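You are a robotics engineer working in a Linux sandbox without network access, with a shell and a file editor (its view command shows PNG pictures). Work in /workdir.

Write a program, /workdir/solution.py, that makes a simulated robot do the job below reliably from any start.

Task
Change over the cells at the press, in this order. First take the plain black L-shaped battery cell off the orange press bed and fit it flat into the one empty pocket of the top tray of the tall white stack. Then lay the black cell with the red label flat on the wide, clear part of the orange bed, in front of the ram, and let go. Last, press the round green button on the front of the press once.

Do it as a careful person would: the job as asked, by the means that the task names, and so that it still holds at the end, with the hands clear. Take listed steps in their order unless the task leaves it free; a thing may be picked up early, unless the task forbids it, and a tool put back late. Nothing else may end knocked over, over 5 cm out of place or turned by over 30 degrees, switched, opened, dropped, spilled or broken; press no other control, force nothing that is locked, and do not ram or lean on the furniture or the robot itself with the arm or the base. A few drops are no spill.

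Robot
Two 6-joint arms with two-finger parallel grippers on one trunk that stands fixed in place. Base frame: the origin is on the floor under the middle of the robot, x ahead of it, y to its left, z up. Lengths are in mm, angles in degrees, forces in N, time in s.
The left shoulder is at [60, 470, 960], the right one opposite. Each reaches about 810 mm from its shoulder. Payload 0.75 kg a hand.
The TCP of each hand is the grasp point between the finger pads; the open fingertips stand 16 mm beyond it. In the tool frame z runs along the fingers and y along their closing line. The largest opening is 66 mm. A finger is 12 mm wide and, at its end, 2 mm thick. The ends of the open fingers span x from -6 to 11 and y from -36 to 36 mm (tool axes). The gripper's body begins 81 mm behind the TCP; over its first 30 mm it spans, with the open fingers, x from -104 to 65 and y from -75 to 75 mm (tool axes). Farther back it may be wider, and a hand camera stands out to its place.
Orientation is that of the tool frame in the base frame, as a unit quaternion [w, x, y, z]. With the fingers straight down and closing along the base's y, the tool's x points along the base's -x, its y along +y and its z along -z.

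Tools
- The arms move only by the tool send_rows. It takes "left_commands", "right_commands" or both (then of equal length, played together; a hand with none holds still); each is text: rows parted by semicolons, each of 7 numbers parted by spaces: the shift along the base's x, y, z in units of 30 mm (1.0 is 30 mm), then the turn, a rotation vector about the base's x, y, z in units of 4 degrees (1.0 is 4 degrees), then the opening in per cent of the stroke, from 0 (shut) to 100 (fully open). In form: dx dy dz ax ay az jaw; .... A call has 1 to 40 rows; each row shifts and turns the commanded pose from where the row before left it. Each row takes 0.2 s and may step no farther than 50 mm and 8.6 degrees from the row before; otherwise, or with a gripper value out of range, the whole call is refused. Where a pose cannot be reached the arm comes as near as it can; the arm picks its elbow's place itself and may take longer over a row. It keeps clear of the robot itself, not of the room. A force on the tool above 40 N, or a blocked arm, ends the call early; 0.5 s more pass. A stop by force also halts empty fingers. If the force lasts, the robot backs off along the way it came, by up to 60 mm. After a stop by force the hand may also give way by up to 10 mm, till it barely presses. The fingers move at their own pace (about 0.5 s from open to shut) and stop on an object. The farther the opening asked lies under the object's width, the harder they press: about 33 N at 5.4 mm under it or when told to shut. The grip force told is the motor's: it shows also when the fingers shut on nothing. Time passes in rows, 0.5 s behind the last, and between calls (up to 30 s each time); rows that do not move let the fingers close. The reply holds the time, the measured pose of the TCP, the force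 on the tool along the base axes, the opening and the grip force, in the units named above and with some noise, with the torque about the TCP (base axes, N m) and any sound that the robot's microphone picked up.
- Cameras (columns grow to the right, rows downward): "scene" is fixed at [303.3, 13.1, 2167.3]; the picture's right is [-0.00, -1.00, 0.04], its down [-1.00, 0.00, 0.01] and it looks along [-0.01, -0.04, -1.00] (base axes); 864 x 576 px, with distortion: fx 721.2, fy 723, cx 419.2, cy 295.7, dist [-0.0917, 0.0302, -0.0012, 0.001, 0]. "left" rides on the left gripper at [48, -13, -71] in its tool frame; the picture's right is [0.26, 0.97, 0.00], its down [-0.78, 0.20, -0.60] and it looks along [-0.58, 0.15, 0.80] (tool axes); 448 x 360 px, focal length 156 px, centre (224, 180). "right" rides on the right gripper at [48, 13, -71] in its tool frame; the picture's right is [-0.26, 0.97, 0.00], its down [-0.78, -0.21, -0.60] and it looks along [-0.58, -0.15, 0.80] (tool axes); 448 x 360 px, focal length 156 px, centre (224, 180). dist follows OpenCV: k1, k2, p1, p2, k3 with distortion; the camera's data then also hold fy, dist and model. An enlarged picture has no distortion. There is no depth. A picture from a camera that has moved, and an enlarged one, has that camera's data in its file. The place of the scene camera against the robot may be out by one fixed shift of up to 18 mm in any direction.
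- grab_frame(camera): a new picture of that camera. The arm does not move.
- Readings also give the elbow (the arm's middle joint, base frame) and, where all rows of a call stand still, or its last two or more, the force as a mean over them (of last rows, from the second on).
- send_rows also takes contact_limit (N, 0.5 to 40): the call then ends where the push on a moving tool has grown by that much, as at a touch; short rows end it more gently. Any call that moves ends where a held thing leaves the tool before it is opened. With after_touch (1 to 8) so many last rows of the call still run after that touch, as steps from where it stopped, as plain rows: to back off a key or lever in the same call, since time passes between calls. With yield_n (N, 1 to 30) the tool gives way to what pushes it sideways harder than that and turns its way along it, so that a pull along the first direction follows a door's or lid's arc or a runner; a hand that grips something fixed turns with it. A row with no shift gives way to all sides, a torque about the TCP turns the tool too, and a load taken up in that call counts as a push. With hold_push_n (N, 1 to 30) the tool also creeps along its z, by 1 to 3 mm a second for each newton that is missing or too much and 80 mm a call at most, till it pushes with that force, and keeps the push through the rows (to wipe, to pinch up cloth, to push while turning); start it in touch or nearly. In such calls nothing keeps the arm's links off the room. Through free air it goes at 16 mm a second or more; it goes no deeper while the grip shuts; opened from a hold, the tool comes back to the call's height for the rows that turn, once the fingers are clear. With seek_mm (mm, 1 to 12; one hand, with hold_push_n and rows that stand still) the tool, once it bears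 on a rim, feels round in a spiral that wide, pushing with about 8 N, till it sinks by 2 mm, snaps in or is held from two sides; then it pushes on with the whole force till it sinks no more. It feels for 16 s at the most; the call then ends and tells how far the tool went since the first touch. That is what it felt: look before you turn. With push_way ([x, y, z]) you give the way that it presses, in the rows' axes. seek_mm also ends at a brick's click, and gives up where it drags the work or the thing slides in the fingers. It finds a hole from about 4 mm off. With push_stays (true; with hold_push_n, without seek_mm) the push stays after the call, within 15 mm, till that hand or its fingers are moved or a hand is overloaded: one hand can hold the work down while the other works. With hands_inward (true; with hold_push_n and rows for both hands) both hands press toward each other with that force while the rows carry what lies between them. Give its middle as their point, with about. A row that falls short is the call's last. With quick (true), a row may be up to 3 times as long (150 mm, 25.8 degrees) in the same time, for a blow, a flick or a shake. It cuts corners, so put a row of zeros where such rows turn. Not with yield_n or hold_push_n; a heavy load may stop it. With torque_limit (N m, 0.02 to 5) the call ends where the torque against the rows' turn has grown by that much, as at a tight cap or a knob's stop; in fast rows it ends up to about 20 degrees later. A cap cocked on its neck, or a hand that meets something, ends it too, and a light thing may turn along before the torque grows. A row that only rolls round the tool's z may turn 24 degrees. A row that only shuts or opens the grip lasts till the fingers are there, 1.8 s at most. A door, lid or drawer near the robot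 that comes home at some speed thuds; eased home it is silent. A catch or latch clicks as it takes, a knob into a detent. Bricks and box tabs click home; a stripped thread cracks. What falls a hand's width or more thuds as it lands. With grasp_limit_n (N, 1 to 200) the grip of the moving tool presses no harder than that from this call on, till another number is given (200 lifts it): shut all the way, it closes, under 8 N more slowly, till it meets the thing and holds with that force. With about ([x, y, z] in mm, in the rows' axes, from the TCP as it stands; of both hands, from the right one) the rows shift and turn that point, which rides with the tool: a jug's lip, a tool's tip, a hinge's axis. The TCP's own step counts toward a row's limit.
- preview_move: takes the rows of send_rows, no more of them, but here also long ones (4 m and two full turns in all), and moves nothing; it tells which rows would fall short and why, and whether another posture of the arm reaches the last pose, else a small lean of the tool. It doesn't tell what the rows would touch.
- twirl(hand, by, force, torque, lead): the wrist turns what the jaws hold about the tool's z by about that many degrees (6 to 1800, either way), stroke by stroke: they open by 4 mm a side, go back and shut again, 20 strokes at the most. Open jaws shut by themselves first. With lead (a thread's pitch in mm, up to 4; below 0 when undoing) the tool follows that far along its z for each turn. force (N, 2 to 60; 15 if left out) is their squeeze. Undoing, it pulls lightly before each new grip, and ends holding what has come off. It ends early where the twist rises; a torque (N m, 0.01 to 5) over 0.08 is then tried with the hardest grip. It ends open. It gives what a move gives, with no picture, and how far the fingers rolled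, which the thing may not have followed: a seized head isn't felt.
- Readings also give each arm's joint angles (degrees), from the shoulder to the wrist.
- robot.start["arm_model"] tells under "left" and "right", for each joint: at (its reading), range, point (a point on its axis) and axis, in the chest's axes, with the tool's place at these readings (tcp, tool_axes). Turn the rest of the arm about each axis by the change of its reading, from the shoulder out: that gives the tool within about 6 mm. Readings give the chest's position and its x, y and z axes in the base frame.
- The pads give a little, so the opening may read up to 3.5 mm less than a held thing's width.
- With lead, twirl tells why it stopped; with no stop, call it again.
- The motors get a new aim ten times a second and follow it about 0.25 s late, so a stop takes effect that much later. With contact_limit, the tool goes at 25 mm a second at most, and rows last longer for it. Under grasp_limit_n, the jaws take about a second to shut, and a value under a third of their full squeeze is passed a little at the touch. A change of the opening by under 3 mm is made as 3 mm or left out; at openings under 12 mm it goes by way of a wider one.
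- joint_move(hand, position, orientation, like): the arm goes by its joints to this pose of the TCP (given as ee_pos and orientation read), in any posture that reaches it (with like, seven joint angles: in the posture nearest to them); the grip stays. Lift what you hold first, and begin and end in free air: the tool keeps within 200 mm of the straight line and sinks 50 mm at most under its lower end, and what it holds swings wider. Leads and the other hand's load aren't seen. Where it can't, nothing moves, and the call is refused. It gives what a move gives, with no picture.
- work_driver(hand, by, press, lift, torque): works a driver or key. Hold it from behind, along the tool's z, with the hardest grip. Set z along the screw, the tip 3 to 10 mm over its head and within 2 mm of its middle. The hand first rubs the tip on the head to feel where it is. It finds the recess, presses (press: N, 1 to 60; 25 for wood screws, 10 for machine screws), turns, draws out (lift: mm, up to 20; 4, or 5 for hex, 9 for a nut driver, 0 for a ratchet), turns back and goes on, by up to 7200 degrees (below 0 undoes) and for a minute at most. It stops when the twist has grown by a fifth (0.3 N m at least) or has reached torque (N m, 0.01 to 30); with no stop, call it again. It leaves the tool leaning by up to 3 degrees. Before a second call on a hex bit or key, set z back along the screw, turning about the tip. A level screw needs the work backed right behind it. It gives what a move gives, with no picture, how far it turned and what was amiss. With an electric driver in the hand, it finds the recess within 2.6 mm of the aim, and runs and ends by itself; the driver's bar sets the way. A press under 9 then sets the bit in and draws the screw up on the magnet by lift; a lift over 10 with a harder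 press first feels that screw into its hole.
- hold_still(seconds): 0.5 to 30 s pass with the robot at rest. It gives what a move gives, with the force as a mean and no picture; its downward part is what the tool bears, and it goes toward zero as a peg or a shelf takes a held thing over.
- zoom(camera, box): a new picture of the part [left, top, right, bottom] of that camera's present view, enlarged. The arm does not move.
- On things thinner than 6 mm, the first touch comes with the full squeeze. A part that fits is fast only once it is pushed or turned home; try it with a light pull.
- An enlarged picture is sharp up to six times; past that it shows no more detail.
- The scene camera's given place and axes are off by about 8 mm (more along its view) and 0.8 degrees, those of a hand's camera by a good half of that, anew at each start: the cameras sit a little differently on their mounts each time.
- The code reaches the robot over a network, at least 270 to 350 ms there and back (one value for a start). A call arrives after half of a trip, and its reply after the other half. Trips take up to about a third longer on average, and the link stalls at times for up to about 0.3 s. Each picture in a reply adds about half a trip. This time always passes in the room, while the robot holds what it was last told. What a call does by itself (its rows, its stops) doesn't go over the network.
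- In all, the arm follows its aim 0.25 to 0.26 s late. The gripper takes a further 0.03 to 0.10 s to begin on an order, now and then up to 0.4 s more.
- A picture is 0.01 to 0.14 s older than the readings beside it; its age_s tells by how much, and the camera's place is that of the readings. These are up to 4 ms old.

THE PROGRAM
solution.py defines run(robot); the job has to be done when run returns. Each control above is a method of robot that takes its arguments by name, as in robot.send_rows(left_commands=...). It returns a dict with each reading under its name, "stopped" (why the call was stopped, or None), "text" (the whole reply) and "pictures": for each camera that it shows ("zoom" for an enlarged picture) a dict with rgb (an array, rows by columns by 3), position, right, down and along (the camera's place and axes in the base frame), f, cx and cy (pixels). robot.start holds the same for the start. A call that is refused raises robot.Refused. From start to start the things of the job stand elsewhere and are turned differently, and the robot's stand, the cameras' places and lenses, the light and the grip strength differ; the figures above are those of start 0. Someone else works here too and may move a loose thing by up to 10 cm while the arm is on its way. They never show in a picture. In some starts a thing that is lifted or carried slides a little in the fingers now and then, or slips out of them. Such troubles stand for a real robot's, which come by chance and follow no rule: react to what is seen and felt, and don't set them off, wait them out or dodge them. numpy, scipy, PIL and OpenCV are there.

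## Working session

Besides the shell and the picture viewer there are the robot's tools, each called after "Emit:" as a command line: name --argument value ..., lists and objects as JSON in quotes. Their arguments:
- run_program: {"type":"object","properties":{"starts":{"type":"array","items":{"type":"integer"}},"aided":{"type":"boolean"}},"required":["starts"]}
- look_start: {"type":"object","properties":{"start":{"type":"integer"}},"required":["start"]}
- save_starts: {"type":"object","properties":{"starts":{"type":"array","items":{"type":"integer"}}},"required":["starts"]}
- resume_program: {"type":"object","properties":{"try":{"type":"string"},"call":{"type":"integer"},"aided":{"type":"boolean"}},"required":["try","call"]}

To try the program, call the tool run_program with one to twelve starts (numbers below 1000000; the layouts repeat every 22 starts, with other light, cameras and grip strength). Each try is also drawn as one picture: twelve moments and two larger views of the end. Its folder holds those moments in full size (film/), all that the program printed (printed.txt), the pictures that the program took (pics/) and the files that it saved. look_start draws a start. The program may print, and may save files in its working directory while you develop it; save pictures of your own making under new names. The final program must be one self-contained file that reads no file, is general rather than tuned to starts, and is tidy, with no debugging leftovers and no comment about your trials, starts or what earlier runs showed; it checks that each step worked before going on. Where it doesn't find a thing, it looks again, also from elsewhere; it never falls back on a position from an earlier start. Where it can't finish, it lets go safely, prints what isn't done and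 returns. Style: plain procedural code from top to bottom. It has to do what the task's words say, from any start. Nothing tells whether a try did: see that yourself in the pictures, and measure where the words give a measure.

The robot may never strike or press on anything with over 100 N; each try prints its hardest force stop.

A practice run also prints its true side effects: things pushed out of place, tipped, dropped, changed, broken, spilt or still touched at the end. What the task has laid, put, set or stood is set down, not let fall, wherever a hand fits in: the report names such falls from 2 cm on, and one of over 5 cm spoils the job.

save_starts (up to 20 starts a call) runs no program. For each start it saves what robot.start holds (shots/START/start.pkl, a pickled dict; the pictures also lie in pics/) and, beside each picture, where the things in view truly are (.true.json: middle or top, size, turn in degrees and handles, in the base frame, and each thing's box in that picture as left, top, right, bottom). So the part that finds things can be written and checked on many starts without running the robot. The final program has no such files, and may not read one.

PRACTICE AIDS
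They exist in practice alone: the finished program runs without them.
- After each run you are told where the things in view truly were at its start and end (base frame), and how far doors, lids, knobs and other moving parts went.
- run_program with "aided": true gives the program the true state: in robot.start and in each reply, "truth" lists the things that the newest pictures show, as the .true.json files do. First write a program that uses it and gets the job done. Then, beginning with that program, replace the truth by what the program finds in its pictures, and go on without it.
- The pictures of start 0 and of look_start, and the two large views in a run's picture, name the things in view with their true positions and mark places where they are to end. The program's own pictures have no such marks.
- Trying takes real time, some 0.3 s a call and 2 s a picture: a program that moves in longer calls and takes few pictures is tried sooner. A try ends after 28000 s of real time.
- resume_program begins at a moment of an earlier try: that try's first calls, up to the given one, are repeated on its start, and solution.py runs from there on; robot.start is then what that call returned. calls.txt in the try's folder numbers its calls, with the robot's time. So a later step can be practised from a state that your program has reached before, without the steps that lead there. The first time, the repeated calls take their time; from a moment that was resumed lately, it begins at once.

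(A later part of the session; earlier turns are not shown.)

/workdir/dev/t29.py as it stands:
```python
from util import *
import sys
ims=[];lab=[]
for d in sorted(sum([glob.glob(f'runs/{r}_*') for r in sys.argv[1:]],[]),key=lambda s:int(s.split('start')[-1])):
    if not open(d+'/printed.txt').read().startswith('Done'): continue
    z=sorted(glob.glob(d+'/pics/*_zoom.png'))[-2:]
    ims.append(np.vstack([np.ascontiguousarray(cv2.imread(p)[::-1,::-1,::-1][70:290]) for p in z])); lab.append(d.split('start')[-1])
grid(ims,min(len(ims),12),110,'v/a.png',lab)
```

Emit:
run_program --starts '[74,75,76,77,78,79,80,81,82,83]'

```text
start 74: the program ran to its end; ended at 218 s after 85 calls; force stops 0; side effects: none; picture: runs/046_start74/film.png
truly, at the start (base frame, mm): battery cell middle [435.0, 43.0, 877.0], turned 144.0 degrees; top tray middle right pocket top [429.0, 251.0, 860.0], turned -89.0 degrees; red-flagged battery cell middle [390.0, -290.0, 762.0], turned -90.0 degrees; orange press bed top [425.0, 48.0, 875.0], turned -90.0 degrees; green press button middle [368.0, -60.0, 836.0], slid to -0.0 (shut 0.0, open 3.0); cell tabs middle [388.0, 31.0, 878.0], turned to 18.0 degrees (shut 0.0, open 20.0); cell tabs middle [368.0, 219.0, 863.0], turned to 12.7 degrees (shut 0.0, open 20.0); battery cell middle [330.0, 249.0, 862.0], turned -89.0 degrees; press ram middle [529.0, 0.0, 931.0], slid to 0.0 (shut 0.0, open 10.0); cell tray middle [426.0, 313.0, 861.0], turned -89.0 degrees; battery cell middle [528.0, 253.0, 862.0], turned -89.0 degrees; press power switch middle [348.0, -70.0, 789.0], turned to 22.0 degrees (shut -22.0, open 22.0); cell tray middle [426.0, 313.0, 852.0], turned -89.0 degrees; cell tabs middle [364.0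, 343.0, 863.0], turned to 17.4 degrees (shut 0.0, open 20.0); cell tray middle [426.0, 313.0, 842.0], turned -89.0 degrees; cell tray middle [426.0, 313.0, 833.0], turned -89.0 degrees
truly, at the end (base frame, mm): battery cell middle [429.0, 250.0, 862.0], turned -88.0 degrees; top tray middle right pocket top [431.0, 251.0, 860.0], turned -88.0 degrees; red-flagged battery cell middle [426.0, 49.0, 877.0], turned -90.0 degrees; orange press bed top [425.0, 48.0, 875.0], turned -90.0 degrees; battery cell middle [328.0, 372.0, 862.0], turned -88.0 degrees; battery cell middle [427.0, 375.0, 862.0], turned -88.0 degrees; cell tabs middle [366.0, 343.0, 863.0], turned to 17.4 degrees (shut 0.0, open 20.0); cell tabs middle [465.0, 345.0, 863.0], turned to 17.3 degrees (shut 0.0, open 20.0); cell tray middle [428.0, 313.0, 861.0], turned -88.0 degrees; battery cell middle [526.0, 377.0, 862.0], turned -89.0 degrees; cell tray middle [428.0, 313.0, 852.0], turned -88.0 degrees; cell tray middle [427.0, 313.0, 842.0], turned -88.0 degrees; cell tray middle [426.0, 313.0, 833.0], turned -89.0 degrees; cell tray middle [426.0, 313.0, 823.0], turned -89.0 degrees; cell tray middle [426.0, 313.0, 814.0], turned -89.0 degrees; cell tabs middle [563.0, 347.0, 863.0], turned to 17.4 degrees (shut 0.0, open 20.0)
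truly, parts that move: green press button slides from 0 (shut) to 3 (open) mm: -0 at the start, -0 to 2.9 on the way, -0 at the end; cell tabs turns from 0 (shut) to 20 (open) degrees: 18 at the start, 18 to 18 on the way, 18 at the end; cell tabs turns from 0 (shut) to 20 (open) degrees: 12.7 at the start, 12.7 to 12.7 on the way, 12.7 at the end; press ram slides from 0 (shut) to 10 (open) mm: 0 at the start, 0 to 0 on the way, 0 at the end; press power switch turns from -22 (shut) to 22 (open) degrees: 22 at the start, 22 to 22 on the way, 22 at the end; cell tabs turns from 0 (shut) to 20 (open) degrees: 17.4 at the start, 17.4 to 17.4 on the way, 17.4 at the end; cell tabs turns from 0 (shut) to 20 (open) degrees: 17.4 at the start, 17.4 to 17.4 on the way, 17.4 at the end; cell tabs turns from 0 (shut) to 20 (open) degrees: 16.5 at the start, 16.5 to 16.5 on the way, 16.5 at the end
Done.

start 75: the program ran to its end; ended at 262 s after 115 calls; force stops 0; side effects: none; picture: runs/046_start75/film.png
truly, at the start (base frame, mm): battery cell middle [447.0, 58.0, 877.0], turned -135.0 degrees; top tray middle right pocket top [429.0, 251.0, 860.0], turned -89.0 degrees; red-flagged battery cell middle [390.0, -290.0, 762.0], turned -90.0 degrees; orange press bed top [425.0, 48.0, 875.0], turned -90.0 degrees; green press button middle [368.0, -60.0, 836.0], slid to -0.0 (shut 0.0, open 3.0); cell tabs middle [368.0, 219.0, 863.0], turned to 12.7 degrees (shut 0.0, open 20.0); battery cell middle [330.0, 249.0, 862.0], turned -89.0 degrees; cell tabs middle [451.0, 10.0, 878.0], turned to 18.0 degrees (shut 0.0, open 20.0); press ram middle [529.0, 0.0, 931.0], slid to 0.0 (shut 0.0, open 10.0); cell tray middle [426.0, 313.0, 861.0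], turned -89.0 degrees; cell tabs middle [364.0, 343.0, 863.0], turned to 17.4 degrees (shut 0.0, open 20.0); battery cell middle [528.0, 253.0, 862.0], turned -89.0 degrees; cell tray middle [426.0, 313.0, 852.0], turned -89.0 degrees; press power switch middle [348.0, -70.0, 789.0], turned to 22.0 degrees (shut -22.0, open 22.0); cell tray middle [426.0, 313.0, 842.0], turned -89.0 degrees; cell tray middle [426.0, 313.0, 833.0], turned -89.0 degrees
truly, at the end (base frame, mm): battery cell middle [430.0, 249.0, 862.0], turned -88.0 degrees; top tray middle right pocket top [432.0, 250.0, 860.0], turned -88.0 degrees; red-flagged battery cell middle [423.0, 47.0, 877.0], turned -90.0 degrees; orange press bed top [425.0, 48.0, 875.0], turned -90.0 degrees; green press button middle [368.0, -60.0, 836.0], slid to -0.0 (shut 0.0, open 3.0); battery cell middle [328.0, 371.0, 862.0], turned -88.0 degrees; battery cell middle [427.0, 374.0, 862.0], turned -88.0 degrees; cell tabs middle [366.0, 342.0, 863.0], turned to 17.2 degrees (shut 0.0, open 20.0); cell tabs middle [465.0, 345.0, 863.0], turned to 17.2 degrees (shut 0.0, open 20.0); cell tray middle [429.0, 312.0, 861.0], turned -88.0 degrees; battery cell middle [526.0, 377.0, 862.0], turned -88.0 degrees; cell tray middle [428.0, 312.0, 852.0], turned -88.0 degrees; cell tray middle [427.0, 312.0, 842.0], turned -88.0 degrees; cell tray middle [427.0, 312.0, 833.0], turned -89.0 degrees; cell tray middle [426.0, 313.0, 823.0], turned -88.0 degrees; digital caliper middle [393.0, -390.0, 763.0], turned -167.0 degrees
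truly, parts that move: green press button slides from 0 (shut) to 3 (open) mm: -0 at the start, -0 to 3 on the way, -0 at the end; cell tabs turns from 0 (shut) to 20 (open) degrees: 12.7 at the start, 12.7 to 12.7 on the way, 12.7 at the end; cell tabs turns from 0 (shut) to 20 (open) degrees: 18 at the start, 18 to 18 on the way, 18 at the end; press ram slides from 0 (shut) to 10 (open) mm: 0 at the start, 0 to 0 on the way, 0 at the end; cell tabs turns from 0 (shut) to 20 (open) degrees: 17.4 at the start, 17.4 to 17.4 on the way, 17.4 at the end; press power switch turns from -22 (shut) to 22 (open) degrees: 22 at the start, 22 to 22 on the way, 22 at the end; cell tabs turns from 0 (shut) to 20 (open) degrees: -0 at the start, -0 to -0 on the way, -0 at the end; cell tabs turns from 0 (shut) to 20 (open) degrees: 17.4 at the start, 17.4 to 17.4 on the way, 17.4 at the end
Done.

start 76: the program ran to its end; ended at 222 s after 84 calls; force stops 0; side effects: none; picture: runs/046_start76/film.png
truly, at the start (base frame, mm): battery cell middle [417.0, 66.0, 877.0], turned -16.0 degrees; top tray middle right pocket top [429.0, 251.0, 860.0], turned -89.0 degrees; red-flagged battery cell middle [390.0, -290.0, 762.0], turned -90.0 degrees; orange press bed top [425.0, 48.0, 875.0], turned -90.0 degrees; green press button middle [368.0, -60.0, 836.0], slid to -0.0 (shut 0.0, open 3.0); battery cell middle [330.0, 249.0, 862.0], turned -89.0 degrees; cell tabs middle [368.0, 219.0, 863.0], turned to 12.7 degrees (shut 0.0, open 20.0); cell tabs middle [457.0, 93.0, 878.0], turned to 18.0 degrees (shut 0.0, open 20.0); press ram middle [529.0, 0.0, 931.0], slid to 0.0 (shut 0.0, open 10.0); press power switch middle [348.0, -70.0, 789.0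], turned to 22.0 degrees (shut -22.0, open 22.0); cell tabs middle [364.0, 343.0, 863.0], turned to 17.4 degrees (shut 0.0, open 20.0); cell tabs middle [427.0, -321.0, 762.0], turned to -0.0 degrees (shut 0.0, open 20.0); battery cell middle [327.0, 372.0, 862.0], turned -89.0 degrees; cell tray middle [426.0, 313.0, 861.0], turned -89.0 degrees; cell tray middle [426.0, 313.0, 852.0], turned -89.0 degrees; cell tray middle [426.0, 313.0, 842.0], turned -89.0 degrees
truly, at the end (base frame, mm): battery cell middle [429.0, 251.0, 862.0], turned -88.0 degrees; top tray middle right pocket top [431.0, 250.0, 860.0], turned -88.0 degrees; red-flagged battery cell middle [426.0, 43.0, 877.0], turned -90.0 degrees; orange press bed top [425.0, 48.0, 875.0], turned -90.0 degrees; green press button middle [368.0, -60.0, 836.0], slid to -0.0 (shut 0.0, open 3.0); battery cell middle [329.0, 372.0, 862.0], turned -88.0 degrees; battery cell middle [427.0, 374.0, 862.0], turned -88.0 degrees; cell tabs middle [367.0, 342.0, 863.0], turned to 17.4 degrees (shut 0.0, open 20.0); cell tabs middle [465.0, 345.0, 863.0], turned to 17.4 degrees (shut 0.0, open 20.0); cell tray middle [428.0, 312.0, 861.0], turned -88.0 degrees; battery cell middle [526.0, 377.0, 862.0], turned -88.0 degrees; digital caliper middle [393.0, -390.0, 763.0], turned -167.0 degrees; cell tray middle [428.0, 313.0, 852.0], turned -88.0 degrees; cell tray middle [426.0, 313.0, 842.0], turned -89.0 degrees; caliper thumb wheel middle [439.0, -384.0, 766.0], turned to 38.2 degrees (shut 0.0, open 360.0); cell tray middle [426.0, 313.0, 833.0], turned -89.0 degrees
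truly, parts that move: green press button slides from 0 (shut) to 3 (open) mm: -0 at the start, -0 to 3 on the way, -0 at the end; cell tabs turns from 0 (shut) to 20 (open) degrees: 12.7 at the start, 12.7 to 12.7 on the way, 12.7 at the end; cell tabs turns from 0 (shut) to 20 (open) degrees: 18 at the start, 18 to 18 on the way, 18 at the end; press ram slides from 0 (shut) to 10 (open) mm: 0 at the start, 0 to 0 on the way, 0 at the end; press power switch turns from -22 (shut) to 22 (open) degrees: 22 at the start, 22 to 22 on the way, 22 at the end; cell tabs turns from 0 (shut) to 20 (open) degrees: 17.4 at the start, 17.4 to 17.4 on the way, 17.4 at the end; cell tabs turns from 0 (shut) to 20 (open) degrees: -0 at the start, -0 to -0 on the way, -0 at the end; caliper thumb wheel turns from 0 (shut) to 360 (open) degrees: 38.2 at the start, 38.2 to 38.2 on the way, 38.2 at the end
Done.

start 77: the program ran to its end; ended at 243 s after 98 calls; force stops 0; side effects: none; picture: runs/046_start77/film.png
truly, at the start (base frame, mm): battery cell middle [415.0, 53.0, 877.0], turned -115.0 degrees; top tray middle right pocket top [429.0, 251.0, 860.0], turned -89.0 degrees; red-flagged battery cell middle [390.0, -290.0, 762.0], turned -90.0 degrees; orange press bed top [425.0, 48.0, 875.0], turned -90.0 degrees; green press button middle [368.0, -60.0, 836.0], slid to -0.0 (shut 0.0, open 3.0); cell tabs middle [436.0, 9.0, 878.0], turned to 18.0 degrees (shut 0.0, open 20.0); cell tabs middle [368.0, 219.0, 863.0], turned to 12.7 degrees (shut 0.0, open 20.0); battery cell middle [330.0, 249.0, 862.0], turned -89.0 degrees; press power switch middle [348.0, -70.0, 789.0], turned to 22.0 degrees (shut -22.0, open 22.0); press ram middle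 [529.0, 0.0, 931.0], slid to 0.0 (shut 0.0, open 10.0); cell tabs middle [364.0, 343.0, 863.0], turned to 17.4 degrees (shut 0.0, open 20.0); cell tray middle [426.0, 313.0, 861.0], turned -89.0 degrees; battery cell middle [327.0, 372.0, 862.0], turned -89.0 degrees; cell tray middle [426.0, 313.0, 852.0], turned -89.0 degrees; cell tabs middle [427.0, -321.0, 762.0], turned to -0.0 degrees (shut 0.0, open 20.0); cell tray middle [426.0, 313.0, 842.0], turned -89.0 degrees
truly, at the end (base frame, mm): battery cell middle [428.0, 250.0, 862.0], turned -89.0 degrees; top tray middle right pocket top [430.0, 251.0, 860.0], turned -89.0 degrees; red-flagged battery cell middle [427.0, 48.0, 877.0], turned -91.0 degrees; orange press bed top [425.0, 48.0, 875.0], turned -90.0 degrees; green press button middle [368.0, -60.0, 836.0], slid to -0.0 (shut 0.0, open 3.0); battery cell middle [327.0, 372.0, 862.0], turned -88.0 degrees; battery cell middle [426.0, 375.0, 862.0], turned -89.0 degrees; cell tabs middle [365.0, 343.0, 863.0], turned to 17.4 degrees (shut 0.0, open 20.0); cell tabs middle [464.0, 345.0, 863.0], turned to 17.4 degrees (shut 0.0, open 20.0); cell tray middle [427.0, 313.0, 861.0], turned -89.0 degrees; battery cell middle [525.0, 377.0, 862.0], turned -89.0 degrees; cell tray middle [427.0, 312.0, 852.0], turned -88.0 degrees; cell tray middle [426.0, 313.0, 842.0], turned -89.0 degrees; cell tray middle [426.0, 313.0, 833.0], turned -89.0 degrees; cell tray middle [426.0, 313.0, 823.0], turned -89.0 degrees; digital caliper middle [393.0, -390.0, 763.0], turned -167.0 degrees
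truly, parts that move: green press button slides from 0 (shut) to 3 (open) mm: -0 at the start, -0 to 3 on the way, -0 at the end; cell tabs turns from 0 (shut) to 20 (open) degrees: 18 at the start, 16.5 to 18 on the way, 16.5 at the end; cell tabs turns from 0 (shut) to 20 (open) degrees: 12.7 at the start, 12.7 to 12.7 on the way, 12.7 at the end; press power switch turns from -22 (shut) to 22 (open) degrees: 22 at the start, 22 to 22 on the way, 22 at the end; press ram slides from 0 (shut) to 10 (open) mm: 0 at the start, 0 to 0 on the way, 0 at the end; cell tabs turns from 0 (shut) to 20 (open) degrees: 17.4 at the start, 17.4 to 17.4 on the way, 17.4 at the end; cell tabs turns from 0 (shut) to 20 (open) degrees: -0 at the start, -0 to -0 on the way, -0 at the end; cell tabs turns from 0 (shut) to 20 (open) degrees: 17.4 at the start, 17.4 to 17.4 on the way, 17.4 at the end
Done.

start 78: the program ran to its end; ended at 229 s after 90 calls; force stops 0; side effects: none; picture: runs/046_start78/film.png
truly, at the start (base frame, mm): battery cell middle [424.0, 54.0, 877.0], turned 12.0 degrees; top tray middle right pocket top [429.0, 251.0, 860.0], turned -89.0 degrees; red-flagged battery cell middle [390.0, -290.0, 762.0], turned -90.0 degrees; orange press bed top [425.0, 48.0, 875.0], turned -90.0 degrees; green press button middle [368.0, -60.0, 836.0], slid to -0.0 (shut 0.0, open 3.0); cell tabs middle [368.0, 219.0, 863.0], turned to 12.7 degrees (shut 0.0, open 20.0); cell tabs middle [447.0, 96.0, 878.0], turned to 18.0 degrees (shut 0.0, open 20.0); battery cell middle [330.0, 249.0, 862.0], turned -89.0 degrees; counter reset button middle [371.0, -8.0, 836.0], slid to -0.0 (shut 0.0, open 2.0); press ram middle [529.0, 0.0, 931.0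], slid to 0.0 (shut 0.0, open 10.0); press power switch middle [348.0, -70.0, 789.0], turned to 22.0 degrees (shut -22.0, open 22.0); cell tray middle [426.0, 313.0, 861.0], turned -89.0 degrees; cell tabs middle [364.0, 343.0, 863.0], turned to 17.4 degrees (shut 0.0, open 20.0); cell tray middle [426.0, 313.0, 852.0], turned -89.0 degrees; battery cell middle [528.0, 253.0, 862.0], turned -89.0 degrees; cell tray middle [426.0, 313.0, 842.0], turned -89.0 degrees
truly, at the end (base frame, mm): battery cell middle [431.0, 250.0, 862.0], turned -89.0 degrees; top tray middle right pocket top [430.0, 250.0, 860.0], turned -88.0 degrees; red-flagged battery cell middle [428.0, 45.0, 877.0], turned -90.0 degrees; orange press bed top [425.0, 48.0, 875.0], turned -90.0 degrees; green press button middle [368.0, -60.0, 836.0], slid to -0.0 (shut 0.0, open 3.0); battery cell middle [327.0, 372.0, 862.0], turned -88.0 degrees; battery cell middle [426.0, 374.0, 862.0], turned -88.0 degrees; cell tabs middle [365.0, 342.0, 863.0], turned to 17.3 degrees (shut 0.0, open 20.0); cell tabs middle [464.0, 345.0, 863.0], turned to 17.3 degrees (shut 0.0, open 20.0); digital caliper middle [393.0, -390.0, 763.0], turned -167.0 degrees; battery cell middle [526.0, 377.0, 862.0], turned -88.0 degrees; cell tray middle [427.0, 312.0, 861.0], turned -88.0 degrees; cell tray middle [426.0, 312.0, 852.0], turned -89.0 degrees; caliper thumb wheel middle [439.0, -384.0, 766.0], turned to 38.2 degrees (shut 0.0, open 360.0); cell tray middle [426.0, 313.0, 842.0], turned -89.0 degrees; caliper slider middle [483.0, -386.0, 769.0], slid to 4.0 (shut 0.0, open 190.0)
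truly, parts that move: green press button slides from 0 (shut) to 3 (open) mm: -0 at the start, -0 to 2.9 on the way, -0 at the end; cell tabs turns from 0 (shut) to 20 (open) degrees: 12.7 at the start, 12.7 to 12.7 on the way, 12.7 at the end; cell tabs turns from 0 (shut) to 20 (open) degrees: 18 at the start, 18 to 18 on the way, 18 at the end; counter reset button slides from 0 (shut) to 2 (open) mm: -0 at the start, -0 to -0 on the way, -0 at the end; press ram slides from 0 (shut) to 10 (open) mm: 0 at the start, 0 to 0 on the way, 0 at the end; press power switch turns from -22 (shut) to 22 (open) degrees: 22 at the start, 22 to 22 on the way, 22 at the end; cell tabs turns from 0 (shut) to 20 (open) degrees: 17.4 at the start, 17.4 to 17.4 on the way, 17.4 at the end; cell tabs turns from 0 (shut) to 20 (open) degrees: 17.4 at the start, 17.3 to 17.4 on the way, 17.3 at the end
Done.

start 79: the program ran to its end; ended at 223 s after 91 calls; force stops 0; side effects: none; picture: runs/046_start79/film.png
truly, at the start (base frame, mm): battery cell middle [405.0, 38.0, 877.0], turned 24.0 degrees; top tray middle right pocket top [429.0, 251.0, 860.0], turned -89.0 degrees; red-flagged battery cell middle [390.0, -290.0, 762.0], turned -90.0 degrees; orange press bed top [425.0, 48.0, 875.0], turned -90.0 degrees; green press button middle [368.0, -60.0, 836.0], slid to -0.0 (shut 0.0, open 3.0); cell tabs middle [418.0, 84.0, 878.0], turned to 18.0 degrees (shut 0.0, open 20.0); cell tabs middle [368.0, 219.0, 863.0], turned to 12.7 degrees (shut 0.0, open 20.0); battery cell middle [330.0, 249.0, 862.0], turned -89.0 degrees; press ram middle [529.0, 0.0, 931.0], slid to 0.0 (shut 0.0, open 10.0); cell tray middle [426.0, 313.0, 861.0],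 turned -89.0 degrees; cell tabs middle [364.0, 343.0, 863.0], turned to 17.4 degrees (shut 0.0, open 20.0); battery cell middle [528.0, 253.0, 862.0], turned -89.0 degrees; cell tray middle [426.0, 313.0, 852.0], turned -89.0 degrees; press power switch middle [348.0, -70.0, 789.0], turned to 22.0 degrees (shut -22.0, open 22.0); cell tray middle [426.0, 313.0, 842.0], turned -89.0 degrees; cell tray middle [426.0, 313.0, 833.0], turned -89.0 degrees
truly, at the end (base frame, mm): battery cell middle [429.0, 251.0, 862.0], turned -88.0 degrees; top tray middle right pocket top [430.0, 251.0, 860.0], turned -89.0 degrees; red-flagged battery cell middle [426.0, 48.0, 877.0], turned -90.0 degrees; orange press bed top [425.0, 48.0, 875.0], turned -90.0 degrees; green press button middle [368.0, -60.0, 836.0], slid to -0.0 (shut 0.0, open 3.0); battery cell middle [426.0, 375.0, 862.0], turned -88.0 degrees; battery cell middle [328.0, 372.0, 862.0], turned -88.0 degrees; cell tabs middle [365.0, 342.0, 863.0], turned to 17.3 degrees (shut 0.0, open 20.0); cell tabs middle [464.0, 345.0, 863.0], turned to 17.3 degrees (shut 0.0, open 20.0); battery cell middle [525.0, 377.0, 862.0], turned -89.0 degrees; cell tray middle [427.0, 312.0, 861.0], turned -89.0 degrees; cell tray middle [427.0, 312.0, 852.0], turned -88.0 degrees; cell tray middle [426.0, 313.0, 842.0], turned -89.0 degrees; cell tray middle [426.0, 312.0, 833.0], turned -89.0 degrees; cell tray middle [426.0, 313.0, 823.0], turned -89.0 degrees; cell tabs middle [563.0, 347.0, 863.0], turned to 17.4 degrees (shut 0.0, open 20.0)
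truly, parts that move: green press button slides from 0 (shut) to 3 (open) mm: -0 at the start, -0 to 3 on the way, -0 at the end; cell tabs turns from 0 (shut) to 20 (open) degrees: 18 at the start, 18 to 18 on the way, 18 at the end; cell tabs turns from 0 (shut) to 20 (open) degrees: 12.7 at the start, 12.7 to 12.7 on the way, 12.7 at the end; press ram slides from 0 (shut) to 10 (open) mm: 0 at the start, 0 to 0 on the way, 0 at the end; cell tabs turns from 0 (shut) to 20 (open) degrees: 17.4 at the start, 17.4 to 17.4 on the way, 17.4 at the end; press power switch turns from -22 (shut) to 22 (open) degrees: 22 at the start, 22 to 22 on the way, 22 at the end; cell tabs turns from 0 (shut) to 20 (open) degrees: 17.4 at the start, 17.4 to 17.4 on the way, 17.4 at the end; cell tabs turns from 0 (shut) to 20 (open) degrees: 17.4 at the start, 17.4 to 17.4 on the way, 17.4 at the end
Done.

start 80: the program ran to its end; ended at 295 s after 137 calls; force stops 1, the hardest at 40 N; side effects: none; picture: runs/046_start80/film.png
truly, at the start (base frame, mm): battery cell middle [432.0, 38.0, 877.0], turned -110.0 degrees; top tray middle right pocket top [429.0, 251.0, 860.0], turned -89.0 degrees; red-flagged battery cell middle [390.0, -290.0, 762.0], turned -90.0 degrees; orange press bed top [425.0, 48.0, 875.0], turned -90.0 degrees; green press button middle [368.0, -60.0, 836.0], slid to -0.0 (shut 0.0, open 3.0); cell tabs middle [368.0, 219.0, 863.0], turned to 12.7 degrees (shut 0.0, open 20.0); battery cell middle [330.0, 249.0, 862.0], turned -89.0 degrees; cell tabs middle [364.0, 343.0, 863.0], turned to 17.4 degrees (shut 0.0, open 20.0); cell tabs middle [456.0, -3.0, 878.0], turned to 18.0 degrees (shut 0.0, open 20.0); cell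 tray middle [426.0, 313.0, 861.0], turned -89.0 degrees; counter reset button middle [371.0, -8.0, 836.0], slid to -0.0 (shut 0.0, open 2.0); cell tray middle [426.0, 313.0, 852.0], turned -89.0 degrees; battery cell middle [327.0, 373.0, 862.0], turned -88.0 degrees; cell tray middle [426.0, 313.0, 842.0], turned -89.0 degrees; press ram middle [529.0, 0.0, 931.0], slid to 0.0 (shut 0.0, open 10.0); battery cell middle [527.0, 253.0, 862.0], turned -89.0 degrees
truly, at the end (base frame, mm): battery cell middle [429.0, 251.0, 862.0], turned -89.0 degrees; top tray middle right pocket top [430.0, 251.0, 860.0], turned -88.0 degrees; red-flagged battery cell middle [426.0, 48.0, 877.0], turned -90.0 degrees; orange press bed top [425.0, 48.0, 875.0], turned -90.0 degrees; green press button middle [368.0, -60.0, 836.0], slid to -0.0 (shut 0.0, open 3.0); battery cell middle [327.0, 372.0, 862.0], turned -88.0 degrees; battery cell middle [426.0, 375.0, 862.0], turned -88.0 degrees; cell tabs middle [365.0, 342.0, 863.0], turned to 17.4 degrees (shut 0.0, open 20.0); cell tabs middle [464.0, 345.0, 863.0], turned to 17.3 degrees (shut 0.0, open 20.0); cell tray middle [427.0, 313.0, 861.0], turned -88.0 degrees; cell tray middle [427.0, 313.0, 852.0], turned -88.0 degrees; battery cell middle [525.0, 377.0, 862.0], turned -88.0 degrees; cell tray middle [426.0, 313.0, 842.0], turned -89.0 degrees; cell tray middle [426.0, 313.0, 833.0], turned -89.0 degrees; cell tray middle [426.0, 313.0, 823.0], turned -89.0 degrees; cell tray middle [426.0, 313.0, 814.0], turned -89.0 degrees
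truly, parts that move: green press button slides from 0 (shut) to 3 (open) mm: -0 at the start, -0 to 3 on the way, -0 at the end; cell tabs turns from 0 (shut) to 20 (open) degrees: 12.7 at the start, 12.7 to 12.7 on the way, 12.7 at the end; cell tabs turns from 0 (shut) to 20 (open) degrees: 17.4 at the start, 17.4 to 17.4 on the way, 17.4 at the end; cell tabs turns from 0 (shut) to 20 (open) degrees: 18 at the start, 18 to 18 on the way, 18 at the end; counter reset button slides from 0 (shut) to 2 (open) mm: -0 at the start, -0 to -0 on the way, -0 at the end; press ram slides from 0 (shut) to 10 (open) mm: 0 at the start, 0 to 0 on the way, 0 at the end; press power switch turns from -22 (shut) to 22 (open) degrees: 22 at the start, 22 to 22 on the way, 22 at the end; cell tabs turns from 0 (shut) to 20 (open) degrees: 17.4 at the start, 17.4 to 17.4 on the way, 17.4 at the end
Done.

start 81: the program ran to its end; ended at 213 s after 85 calls; force stops 0; side effects: none; picture: runs/046_start81/film.png
truly, at the start (base frame, mm): battery cell middle [427.0, 64.0, 877.0], turned -113.0 degrees; top tray middle right pocket top [429.0, 251.0, 860.0], turned -89.0 degrees; red-flagged battery cell middle [390.0, -290.0, 762.0], turned -90.0 degrees; orange press bed top [425.0, 48.0, 875.0], turned -90.0 degrees; green press button middle [368.0, -60.0, 836.0], slid to -0.0 (shut 0.0, open 3.0); cell tabs middle [368.0, 219.0, 863.0], turned to 12.7 degrees (shut 0.0, open 20.0); battery cell middle [330.0, 249.0, 862.0], turned -89.0 degrees; cell tabs middle [449.0, 21.0, 878.0], turned to 18.0 degrees (shut 0.0, open 20.0); cell tabs middle [364.0, 343.0, 863.0], turned to 17.4 degrees (shut 0.0, open 20.0); cell tray middle [426.0, 313.0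, 861.0], turned -89.0 degrees; cell tray middle [426.0, 313.0, 852.0], turned -89.0 degrees; battery cell middle [327.0, 373.0, 862.0], turned -88.0 degrees; press ram middle [529.0, 0.0, 931.0], slid to 0.0 (shut 0.0, open 10.0); cell tray middle [426.0, 313.0, 842.0], turned -89.0 degrees; cell tray middle [426.0, 313.0, 833.0], turned -89.0 degrees; battery cell middle [527.0, 253.0, 862.0], turned -89.0 degrees
truly, at the end (base frame, mm): battery cell middle [429.0, 252.0, 862.0], turned -89.0 degrees; top tray middle right pocket top [430.0, 251.0, 860.0], turned -88.0 degrees; red-flagged battery cell middle [424.0, 44.0, 877.0], turned -90.0 degrees; orange press bed top [425.0, 48.0, 875.0], turned -90.0 degrees; green press button middle [368.0, -60.0, 836.0], slid to -0.0 (shut 0.0, open 3.0); battery cell middle [327.0, 373.0, 862.0], turned -89.0 degrees; battery cell middle [426.0, 375.0, 862.0], turned -89.0 degrees; cell tabs middle [365.0, 343.0, 863.0], turned to 17.4 degrees (shut 0.0, open 20.0); cell tabs middle [464.0, 346.0, 863.0], turned to 17.4 degrees (shut 0.0, open 20.0); cell tray middle [428.0, 313.0, 861.0], turned -88.0 degrees; battery cell middle [525.0, 377.0, 862.0], turned -89.0 degrees; cell tray middle [427.0, 313.0, 852.0], turned -88.0 degrees; cell tray middle [426.0, 313.0, 842.0], turned -89.0 degrees; cell tray middle [426.0, 313.0, 833.0], turned -89.0 degrees; cell tray middle [426.0, 313.0, 823.0], turned -89.0 degrees; cell tray middle [426.0, 313.0, 814.0], turned -89.0 degrees
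truly, parts that move: green press button slides from 0 (shut) to 3 (open) mm: -0 at the start, -0 to 3 on the way, -0 at the end; cell tabs turns from 0 (shut) to 20 (open) degrees: 12.7 at the start, 12.7 to 12.7 on the way, 12.7 at the end; cell tabs turns from 0 (shut) to 20 (open) degrees: 18 at the start, 18 to 18 on the way, 18 at the end; cell tabs turns from 0 (shut) to 20 (open) degrees: 17.4 at the start, 17.4 to 17.4 on the way, 17.4 at the end; press ram slides from 0 (shut) to 10 (open) mm: 0 at the start, 0 to 0 on the way, 0 at the end; press power switch turns from -22 (shut) to 22 (open) degrees: 22 at the start, 22 to 22 on the way, 22 at the end; cell tabs turns from 0 (shut) to 20 (open) degrees: 17.4 at the start, 17.4 to 17.4 on the way, 17.4 at the end; cell tabs turns from 0 (shut) to 20 (open) degrees: 16.5 at the start, 16.5 to 16.5 on the way, 16.5 at the end
Done.

start 82: the program ran to its end; ended at 322 s after 160 calls; force stops 1, the hardest at 40 N; side effects: none; picture: runs/046_start82/film.png
truly, at the start (base frame, mm): battery cell middle [421.0, 62.0, 877.0], turned -7.0 degrees; top tray middle right pocket top [429.0, 251.0, 860.0], turned -89.0 degrees; red-flagged battery cell middle [390.0, -290.0, 762.0], turned -90.0 degrees; orange press bed top [425.0, 48.0, 875.0], turned -90.0 degrees; green press button middle [368.0, -60.0, 836.0], slid to -0.0 (shut 0.0, open 3.0); battery cell middle [330.0, 249.0, 862.0], turned -89.0 degrees; cell tabs middle [368.0, 219.0, 863.0], turned to 12.7 degrees (shut 0.0, open 20.0); press power switch middle [348.0, -70.0, 789.0], turned to 22.0 degrees (shut -22.0, open 22.0); press ram middle [529.0, 0.0, 931.0], slid to 0.0 (shut 0.0, open 10.0); cell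 tabs middle [456.0, 95.0, 878.0], turned to 18.0 degrees (shut 0.0, open 20.0); cell tabs middle [364.0, 343.0, 863.0], turned to 17.4 degrees (shut 0.0, open 20.0); battery cell middle [327.0, 372.0, 862.0], turned -89.0 degrees; cell tray middle [426.0, 313.0, 861.0], turned -89.0 degrees; cell tray middle [426.0, 313.0, 852.0], turned -89.0 degrees; cell tabs middle [427.0, -321.0, 762.0], turned to -0.0 degrees (shut 0.0, open 20.0); cell tray middle [426.0, 313.0, 842.0], turned -89.0 degrees
truly, at the end (base frame, mm): battery cell middle [393.0, 265.0, 870.0], turned 68.0 degrees; top tray middle right pocket top [428.0, 251.0, 860.0], turned -89.0 degrees; red-flagged battery cell middle [390.0, -290.0, 762.0], turned -90.0 degrees; orange press bed top [425.0, 48.0, 875.0], turned -90.0 degrees; green press button middle [368.0, -60.0, 836.0], slid to -0.0 (shut 0.0, open 3.0); battery cell middle [327.0, 373.0, 862.0], turned -89.0 degrees; battery cell middle [425.0, 375.0, 862.0], turned -88.0 degrees; cell tabs middle [364.0, 343.0, 863.0], turned to 17.3 degrees (shut 0.0, open 20.0); cell tabs middle [371.0, 308.0, 874.0], turned to 16.6 degrees (shut 0.0, open 20.0); cell tabs middle [463.0, 345.0, 863.0], turned to 17.3 degrees (shut 0.0, open 20.0); cell tray middle [426.0, 313.0, 861.0], turned -89.0 degrees; cell tray middle [426.0, 313.0, 852.0], turned -89.0 degrees; battery cell middle [524.0, 377.0, 862.0], turned -89.0 degrees; cell tray middle [426.0, 313.0, 842.0], turned -89.0 degrees; cell tray middle [426.0, 313.0, 833.0], turned -89.0 degrees; cell tray middle [426.0, 313.0, 823.0], turned -89.0 degrees
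truly, parts that move: green press button slides from 0 (shut) to 3 (open) mm: -0 at the start, -0 to -0 on the way, -0 at the end; cell tabs turns from 0 (shut) to 20 (open) degrees: 12.7 at the start, 12.6 to 12.7 on the way, 12.6 at the end; press power switch turns from -22 (shut) to 22 (open) degrees: 22 at the start, 22 to 22 on the way, 22 at the end; press ram slides from 0 (shut) to 10 (open) mm: 0 at the start, 0 to 0 on the way, 0 at the end; cell tabs turns from 0 (shut) to 20 (open) degrees: 18 at the start, 18 to 18 on the way, 18 at the end; cell tabs turns from 0 (shut) to 20 (open) degrees: 17.4 at the start, 17.3 to 17.4 on the way, 17.3 at the end; cell tabs turns from 0 (shut) to 20 (open) degrees: -0 at the start, -0 to -0 on the way, -0 at the end; cell tabs turns from 0 (shut) to 20 (open) degrees: 17.4 at the start, 17.4 to 17.4 on the way, 17.4 at the end
Not done: all three steps, as the plain cell could not be brought into its pocket.

start 83: the program ran to its end; ended at 217 s after 86 calls; force stops 0; side effects: none; picture: runs/046_start83/film.png
truly, at the start (base frame, mm): battery cell middle [440.0, 56.0, 877.0], turned -153.0 degrees; top tray middle right pocket top [429.0, 251.0, 860.0], turned -89.0 degrees; red-flagged battery cell middle [390.0, -290.0, 762.0], turned -90.0 degrees; orange press bed top [425.0, 48.0, 875.0], turned -90.0 degrees; green press button middle [368.0, -60.0, 836.0], slid to -0.0 (shut 0.0, open 3.0); cell tabs middle [368.0, 219.0, 863.0], turned to 12.7 degrees (shut 0.0, open 20.0); battery cell middle [330.0, 249.0, 862.0], turned -89.0 degrees; cell tabs middle [429.0, 9.0, 878.0], turned to 18.0 degrees (shut 0.0, open 20.0); press ram middle [529.0, 0.0, 931.0], slid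 to 0.0 (shut 0.0, open 10.0); press power switch middle [348.0, -70.0, 789.0], turned to 22.0 degrees (shut -22.0, open 22.0); cell tray middle [426.0, 313.0, 861.0], turned -89.0 degrees; cell tabs middle [364.0, 343.0, 863.0], turned to 17.4 degrees (shut 0.0, open 20.0); cell tray middle [426.0, 313.0, 852.0], turned -89.0 degrees; battery cell middle [528.0, 253.0, 862.0], turned -89.0 degrees; cell tray middle [426.0, 313.0, 842.0], turned -89.0 degrees; cell tray middle [426.0, 313.0, 833.0], turned -89.0 degrees
truly, at the end (base frame, mm): battery cell middle [428.0, 251.0, 862.0], turned -89.0 degrees; top tray middle right pocket top [430.0, 251.0, 860.0], turned -89.0 degrees; red-flagged battery cell middle [426.0, 44.0, 877.0], turned -90.0 degrees; orange press bed top [425.0, 48.0, 875.0], turned -90.0 degrees; green press button middle [368.0, -60.0, 836.0], slid to -0.0 (shut 0.0, open 3.0); battery cell middle [327.0, 373.0, 862.0], turned -88.0 degrees; battery cell middle [426.0, 375.0, 862.0], turned -88.0 degrees; cell tabs middle [365.0, 343.0, 863.0], turned to 17.4 degrees (shut 0.0, open 20.0); cell tabs middle [464.0, 346.0, 863.0], turned to 17.4 degrees (shut 0.0, open 20.0); battery cell middle [525.0, 377.0, 862.0], turned -89.0 degrees; cell tray middle [427.0, 313.0, 861.0], turned -89.0 degrees; cell tray middle [428.0, 313.0, 852.0], turned -88.0 degrees; cell tray middle [427.0, 313.0, 842.0], turned -88.0 degrees; cell tray middle [426.0, 313.0, 833.0], turned -89.0 degrees; cell tray middle [426.0, 313.0, 823.0], turned -89.0 degrees; cell tabs middle [563.0, 347.0, 863.0], turned to 17.4 degrees (shut 0.0, open 20.0)
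truly, parts that move: green press button slides from 0 (shut) to 3 (open) mm: -0 at the start, -0 to 2.9 on the way, -0 at the end; cell tabs turns from 0 (shut) to 20 (open) degrees: 12.7 at the start, 12.7 to 12.7 on the way, 12.7 at the end; cell tabs turns from 0 (shut) to 20 (open) degrees: 18 at the start, 18 to 18 on the way, 18 at the end; press ram slides from 0 (shut) to 10 (open) mm: 0 at the start, 0 to 0 on the way, 0 at the end; press power switch turns from -22 (shut) to 22 (open) degrees: 22 at the start, 22 to 22 on the way, 22 at the end; cell tabs turns from 0 (shut) to 20 (open) degrees: 17.4 at the start, 17.4 to 17.4 on the way, 17.4 at the end; cell tabs turns from 0 (shut) to 20 (open) degrees: 17.4 at the start, 17.4 to 17.4 on the way, 17.4 at the end; cell tabs turns from 0 (shut) to 20 (open) degrees: 17.4 at the start, 17.4 to 17.4 on the way, 17.4 at the end
Done.
```

```bash
cd /workdir; python3 dev/t29.py 046; cat runs/046_start82/calls.txt | cut -c1-170 | head -170
```

```text
1 5.5 s send_rows
2 11.3 s send_rows
3 11.6 s zoom
4 12.2 s zoom
5 18.0 s send_rows
6 18.4 s zoom
7 23.8 s send_rows
8 24.1 s zoom
9 30.6 s send_rows
10 31.0 s zoom
11 40.8 s send_rows
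12 41.3 s zoom
13 49.7 s send_rows
14 50.1 s zoom
15 52.7 s send_rows
16 53.1 s zoom
17 55.3 s send_rows
18 55.7 s zoom
19 58.1 s send_rows
20 59.8 s send_rows
21 61.5 s send_rows
22 63.8 s send_rows
23 65.5 s send_rows
24 65.8 s zoom
25 68.9 s send_rows
26 69.4 s zoom
27 71.7 s send_rows
28 72.1 s zoom
29 74.4 s send_rows
30 74.8 s zoom
31 77.0 s send_rows
32 79.0 s send_rows
33 80.7 s send_rows
34 82.9 s send_rows
35 84.6 s send_rows
36 85.0 s zoom
37 88.1 s send_rows
38 88.5 s zoom
39 90.8 s send_rows
40 91.2 s zoom
41 93.5 s send_rows
42 93.8 s zoom
43 96.2 s send_rows
44 96.6 s zoom
45 98.9 s send_rows
46 99.3 s zoom
47 101.6 s send_rows
48 103.3 s send_rows
49 105.5 s send_rows
50 107.1 s send_rows
51 109.5 s send_rows
52 111.1 s send_rows
53 111.5 s zoom
54 115.0 s send_rows
55 115.4 s zoom
56 117.9 s send_rows
57 118.2 s zoom
58 120.5 s send_rows
59 122.2 s send_rows
60 123.9 s send_rows
61 126.2 s send_rows
62 127.8 s send_rows
63 128.2 s zoom
64 132.2 s send_rows
65 132.6 s zoom
66 135.3 s send_rows
67 136.8 s send_rows
68 137.2 s zoom
69 142.4 s send_rows
70 142.8 s zoom
71 145.4 s send_rows
72 145.7 s zoom
73 148.0 s send_rows
74 148.4 s zoom
75 150.7 s send_rows
76 152.6 s send_rows
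77 154.3 s send_rows
78 156.6 s send_rows
79 158.2 s send_rows
80 158.6 s zoom
81 161.8 s send_rows
82 162.2 s zoom
83 164.7 s send_rows
84 165.1 s zoom
85 167.3 s send_rows
86 167.7 s zoom
87 170.0 s send_rows
88 171.7 s send_rows
89 174.1 s send_rows
90 179.8 s send_rows
91 181.5 s send_rows
92 183.8 s send_rows
93 185.5 s send_rows
94 193.8 s send_rows
95 194.2 s zoom
96 201.8 s send_rows
97 202.2 s zoom
98 208.6 s send_rows
99 209.1 s zoom
100 211.4 s send_rows
101 211.7 s zoom
102 214.0 s send_rows
103 214.4 s zoom
104 216.7 s send_rows
105 217.1 s zoom
106 219.4 s send_rows
107 221.0 s send_rows
108 222.7 s send_rows
109 225.0 s send_rows
110 226.7 s send_rows
111 227.0 s zoom
112 230.1 s send_rows
113 230.4 s zoom
114 232.8 s send_rows
115 233.1 s zoom
116 235.4 s send_rows
117 235.9 s zoom
118 238.2 s send_rows
119 240.0 s send_rows
120 241.7 s send_rows
121 244.0 s send_rows
122 245.7 s send_rows
123 246.1 s zoom
124 254.3 s send_rows
125 254.7 s zoom
126 257.2 s send_rows
127 257.6 s zoom
128 259.9 s send_rows
129 260.3 s zoom
130 262.6 s send_rows
131 264.2 s send_rows
132 265.9 s send_rows
133 268.2 s send_rows
134 269.9 s send_rows
135 270.2 s zoom
136 278.5 s send_rows
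137 278.9 s zoom
138 281.2 s send_rows
139 281.6 s zoom
140 283.9 s send_rows
141 284.3 s zoom
142 286.6 s send_rows
143 288.4 s send_rows
144 290.1 s send_rows
145 292.5 s send_rows
146 294.2 s send_rows
147 294.6 s zoom
148 298.0 s send_rows
149 298.4 s zoom
150 300.7 s send_rows
151 301.1 s zoom
152 303.4 s send_rows
153 303.8 s zoom
154 306.1 s send_rows
155 308.0 s send_rows
156 309.7 s send_rows
157 312.0 s send_rows
158 313.7 s send_rows
159 314.0 s zoom
160 322.0 s send_rows
```

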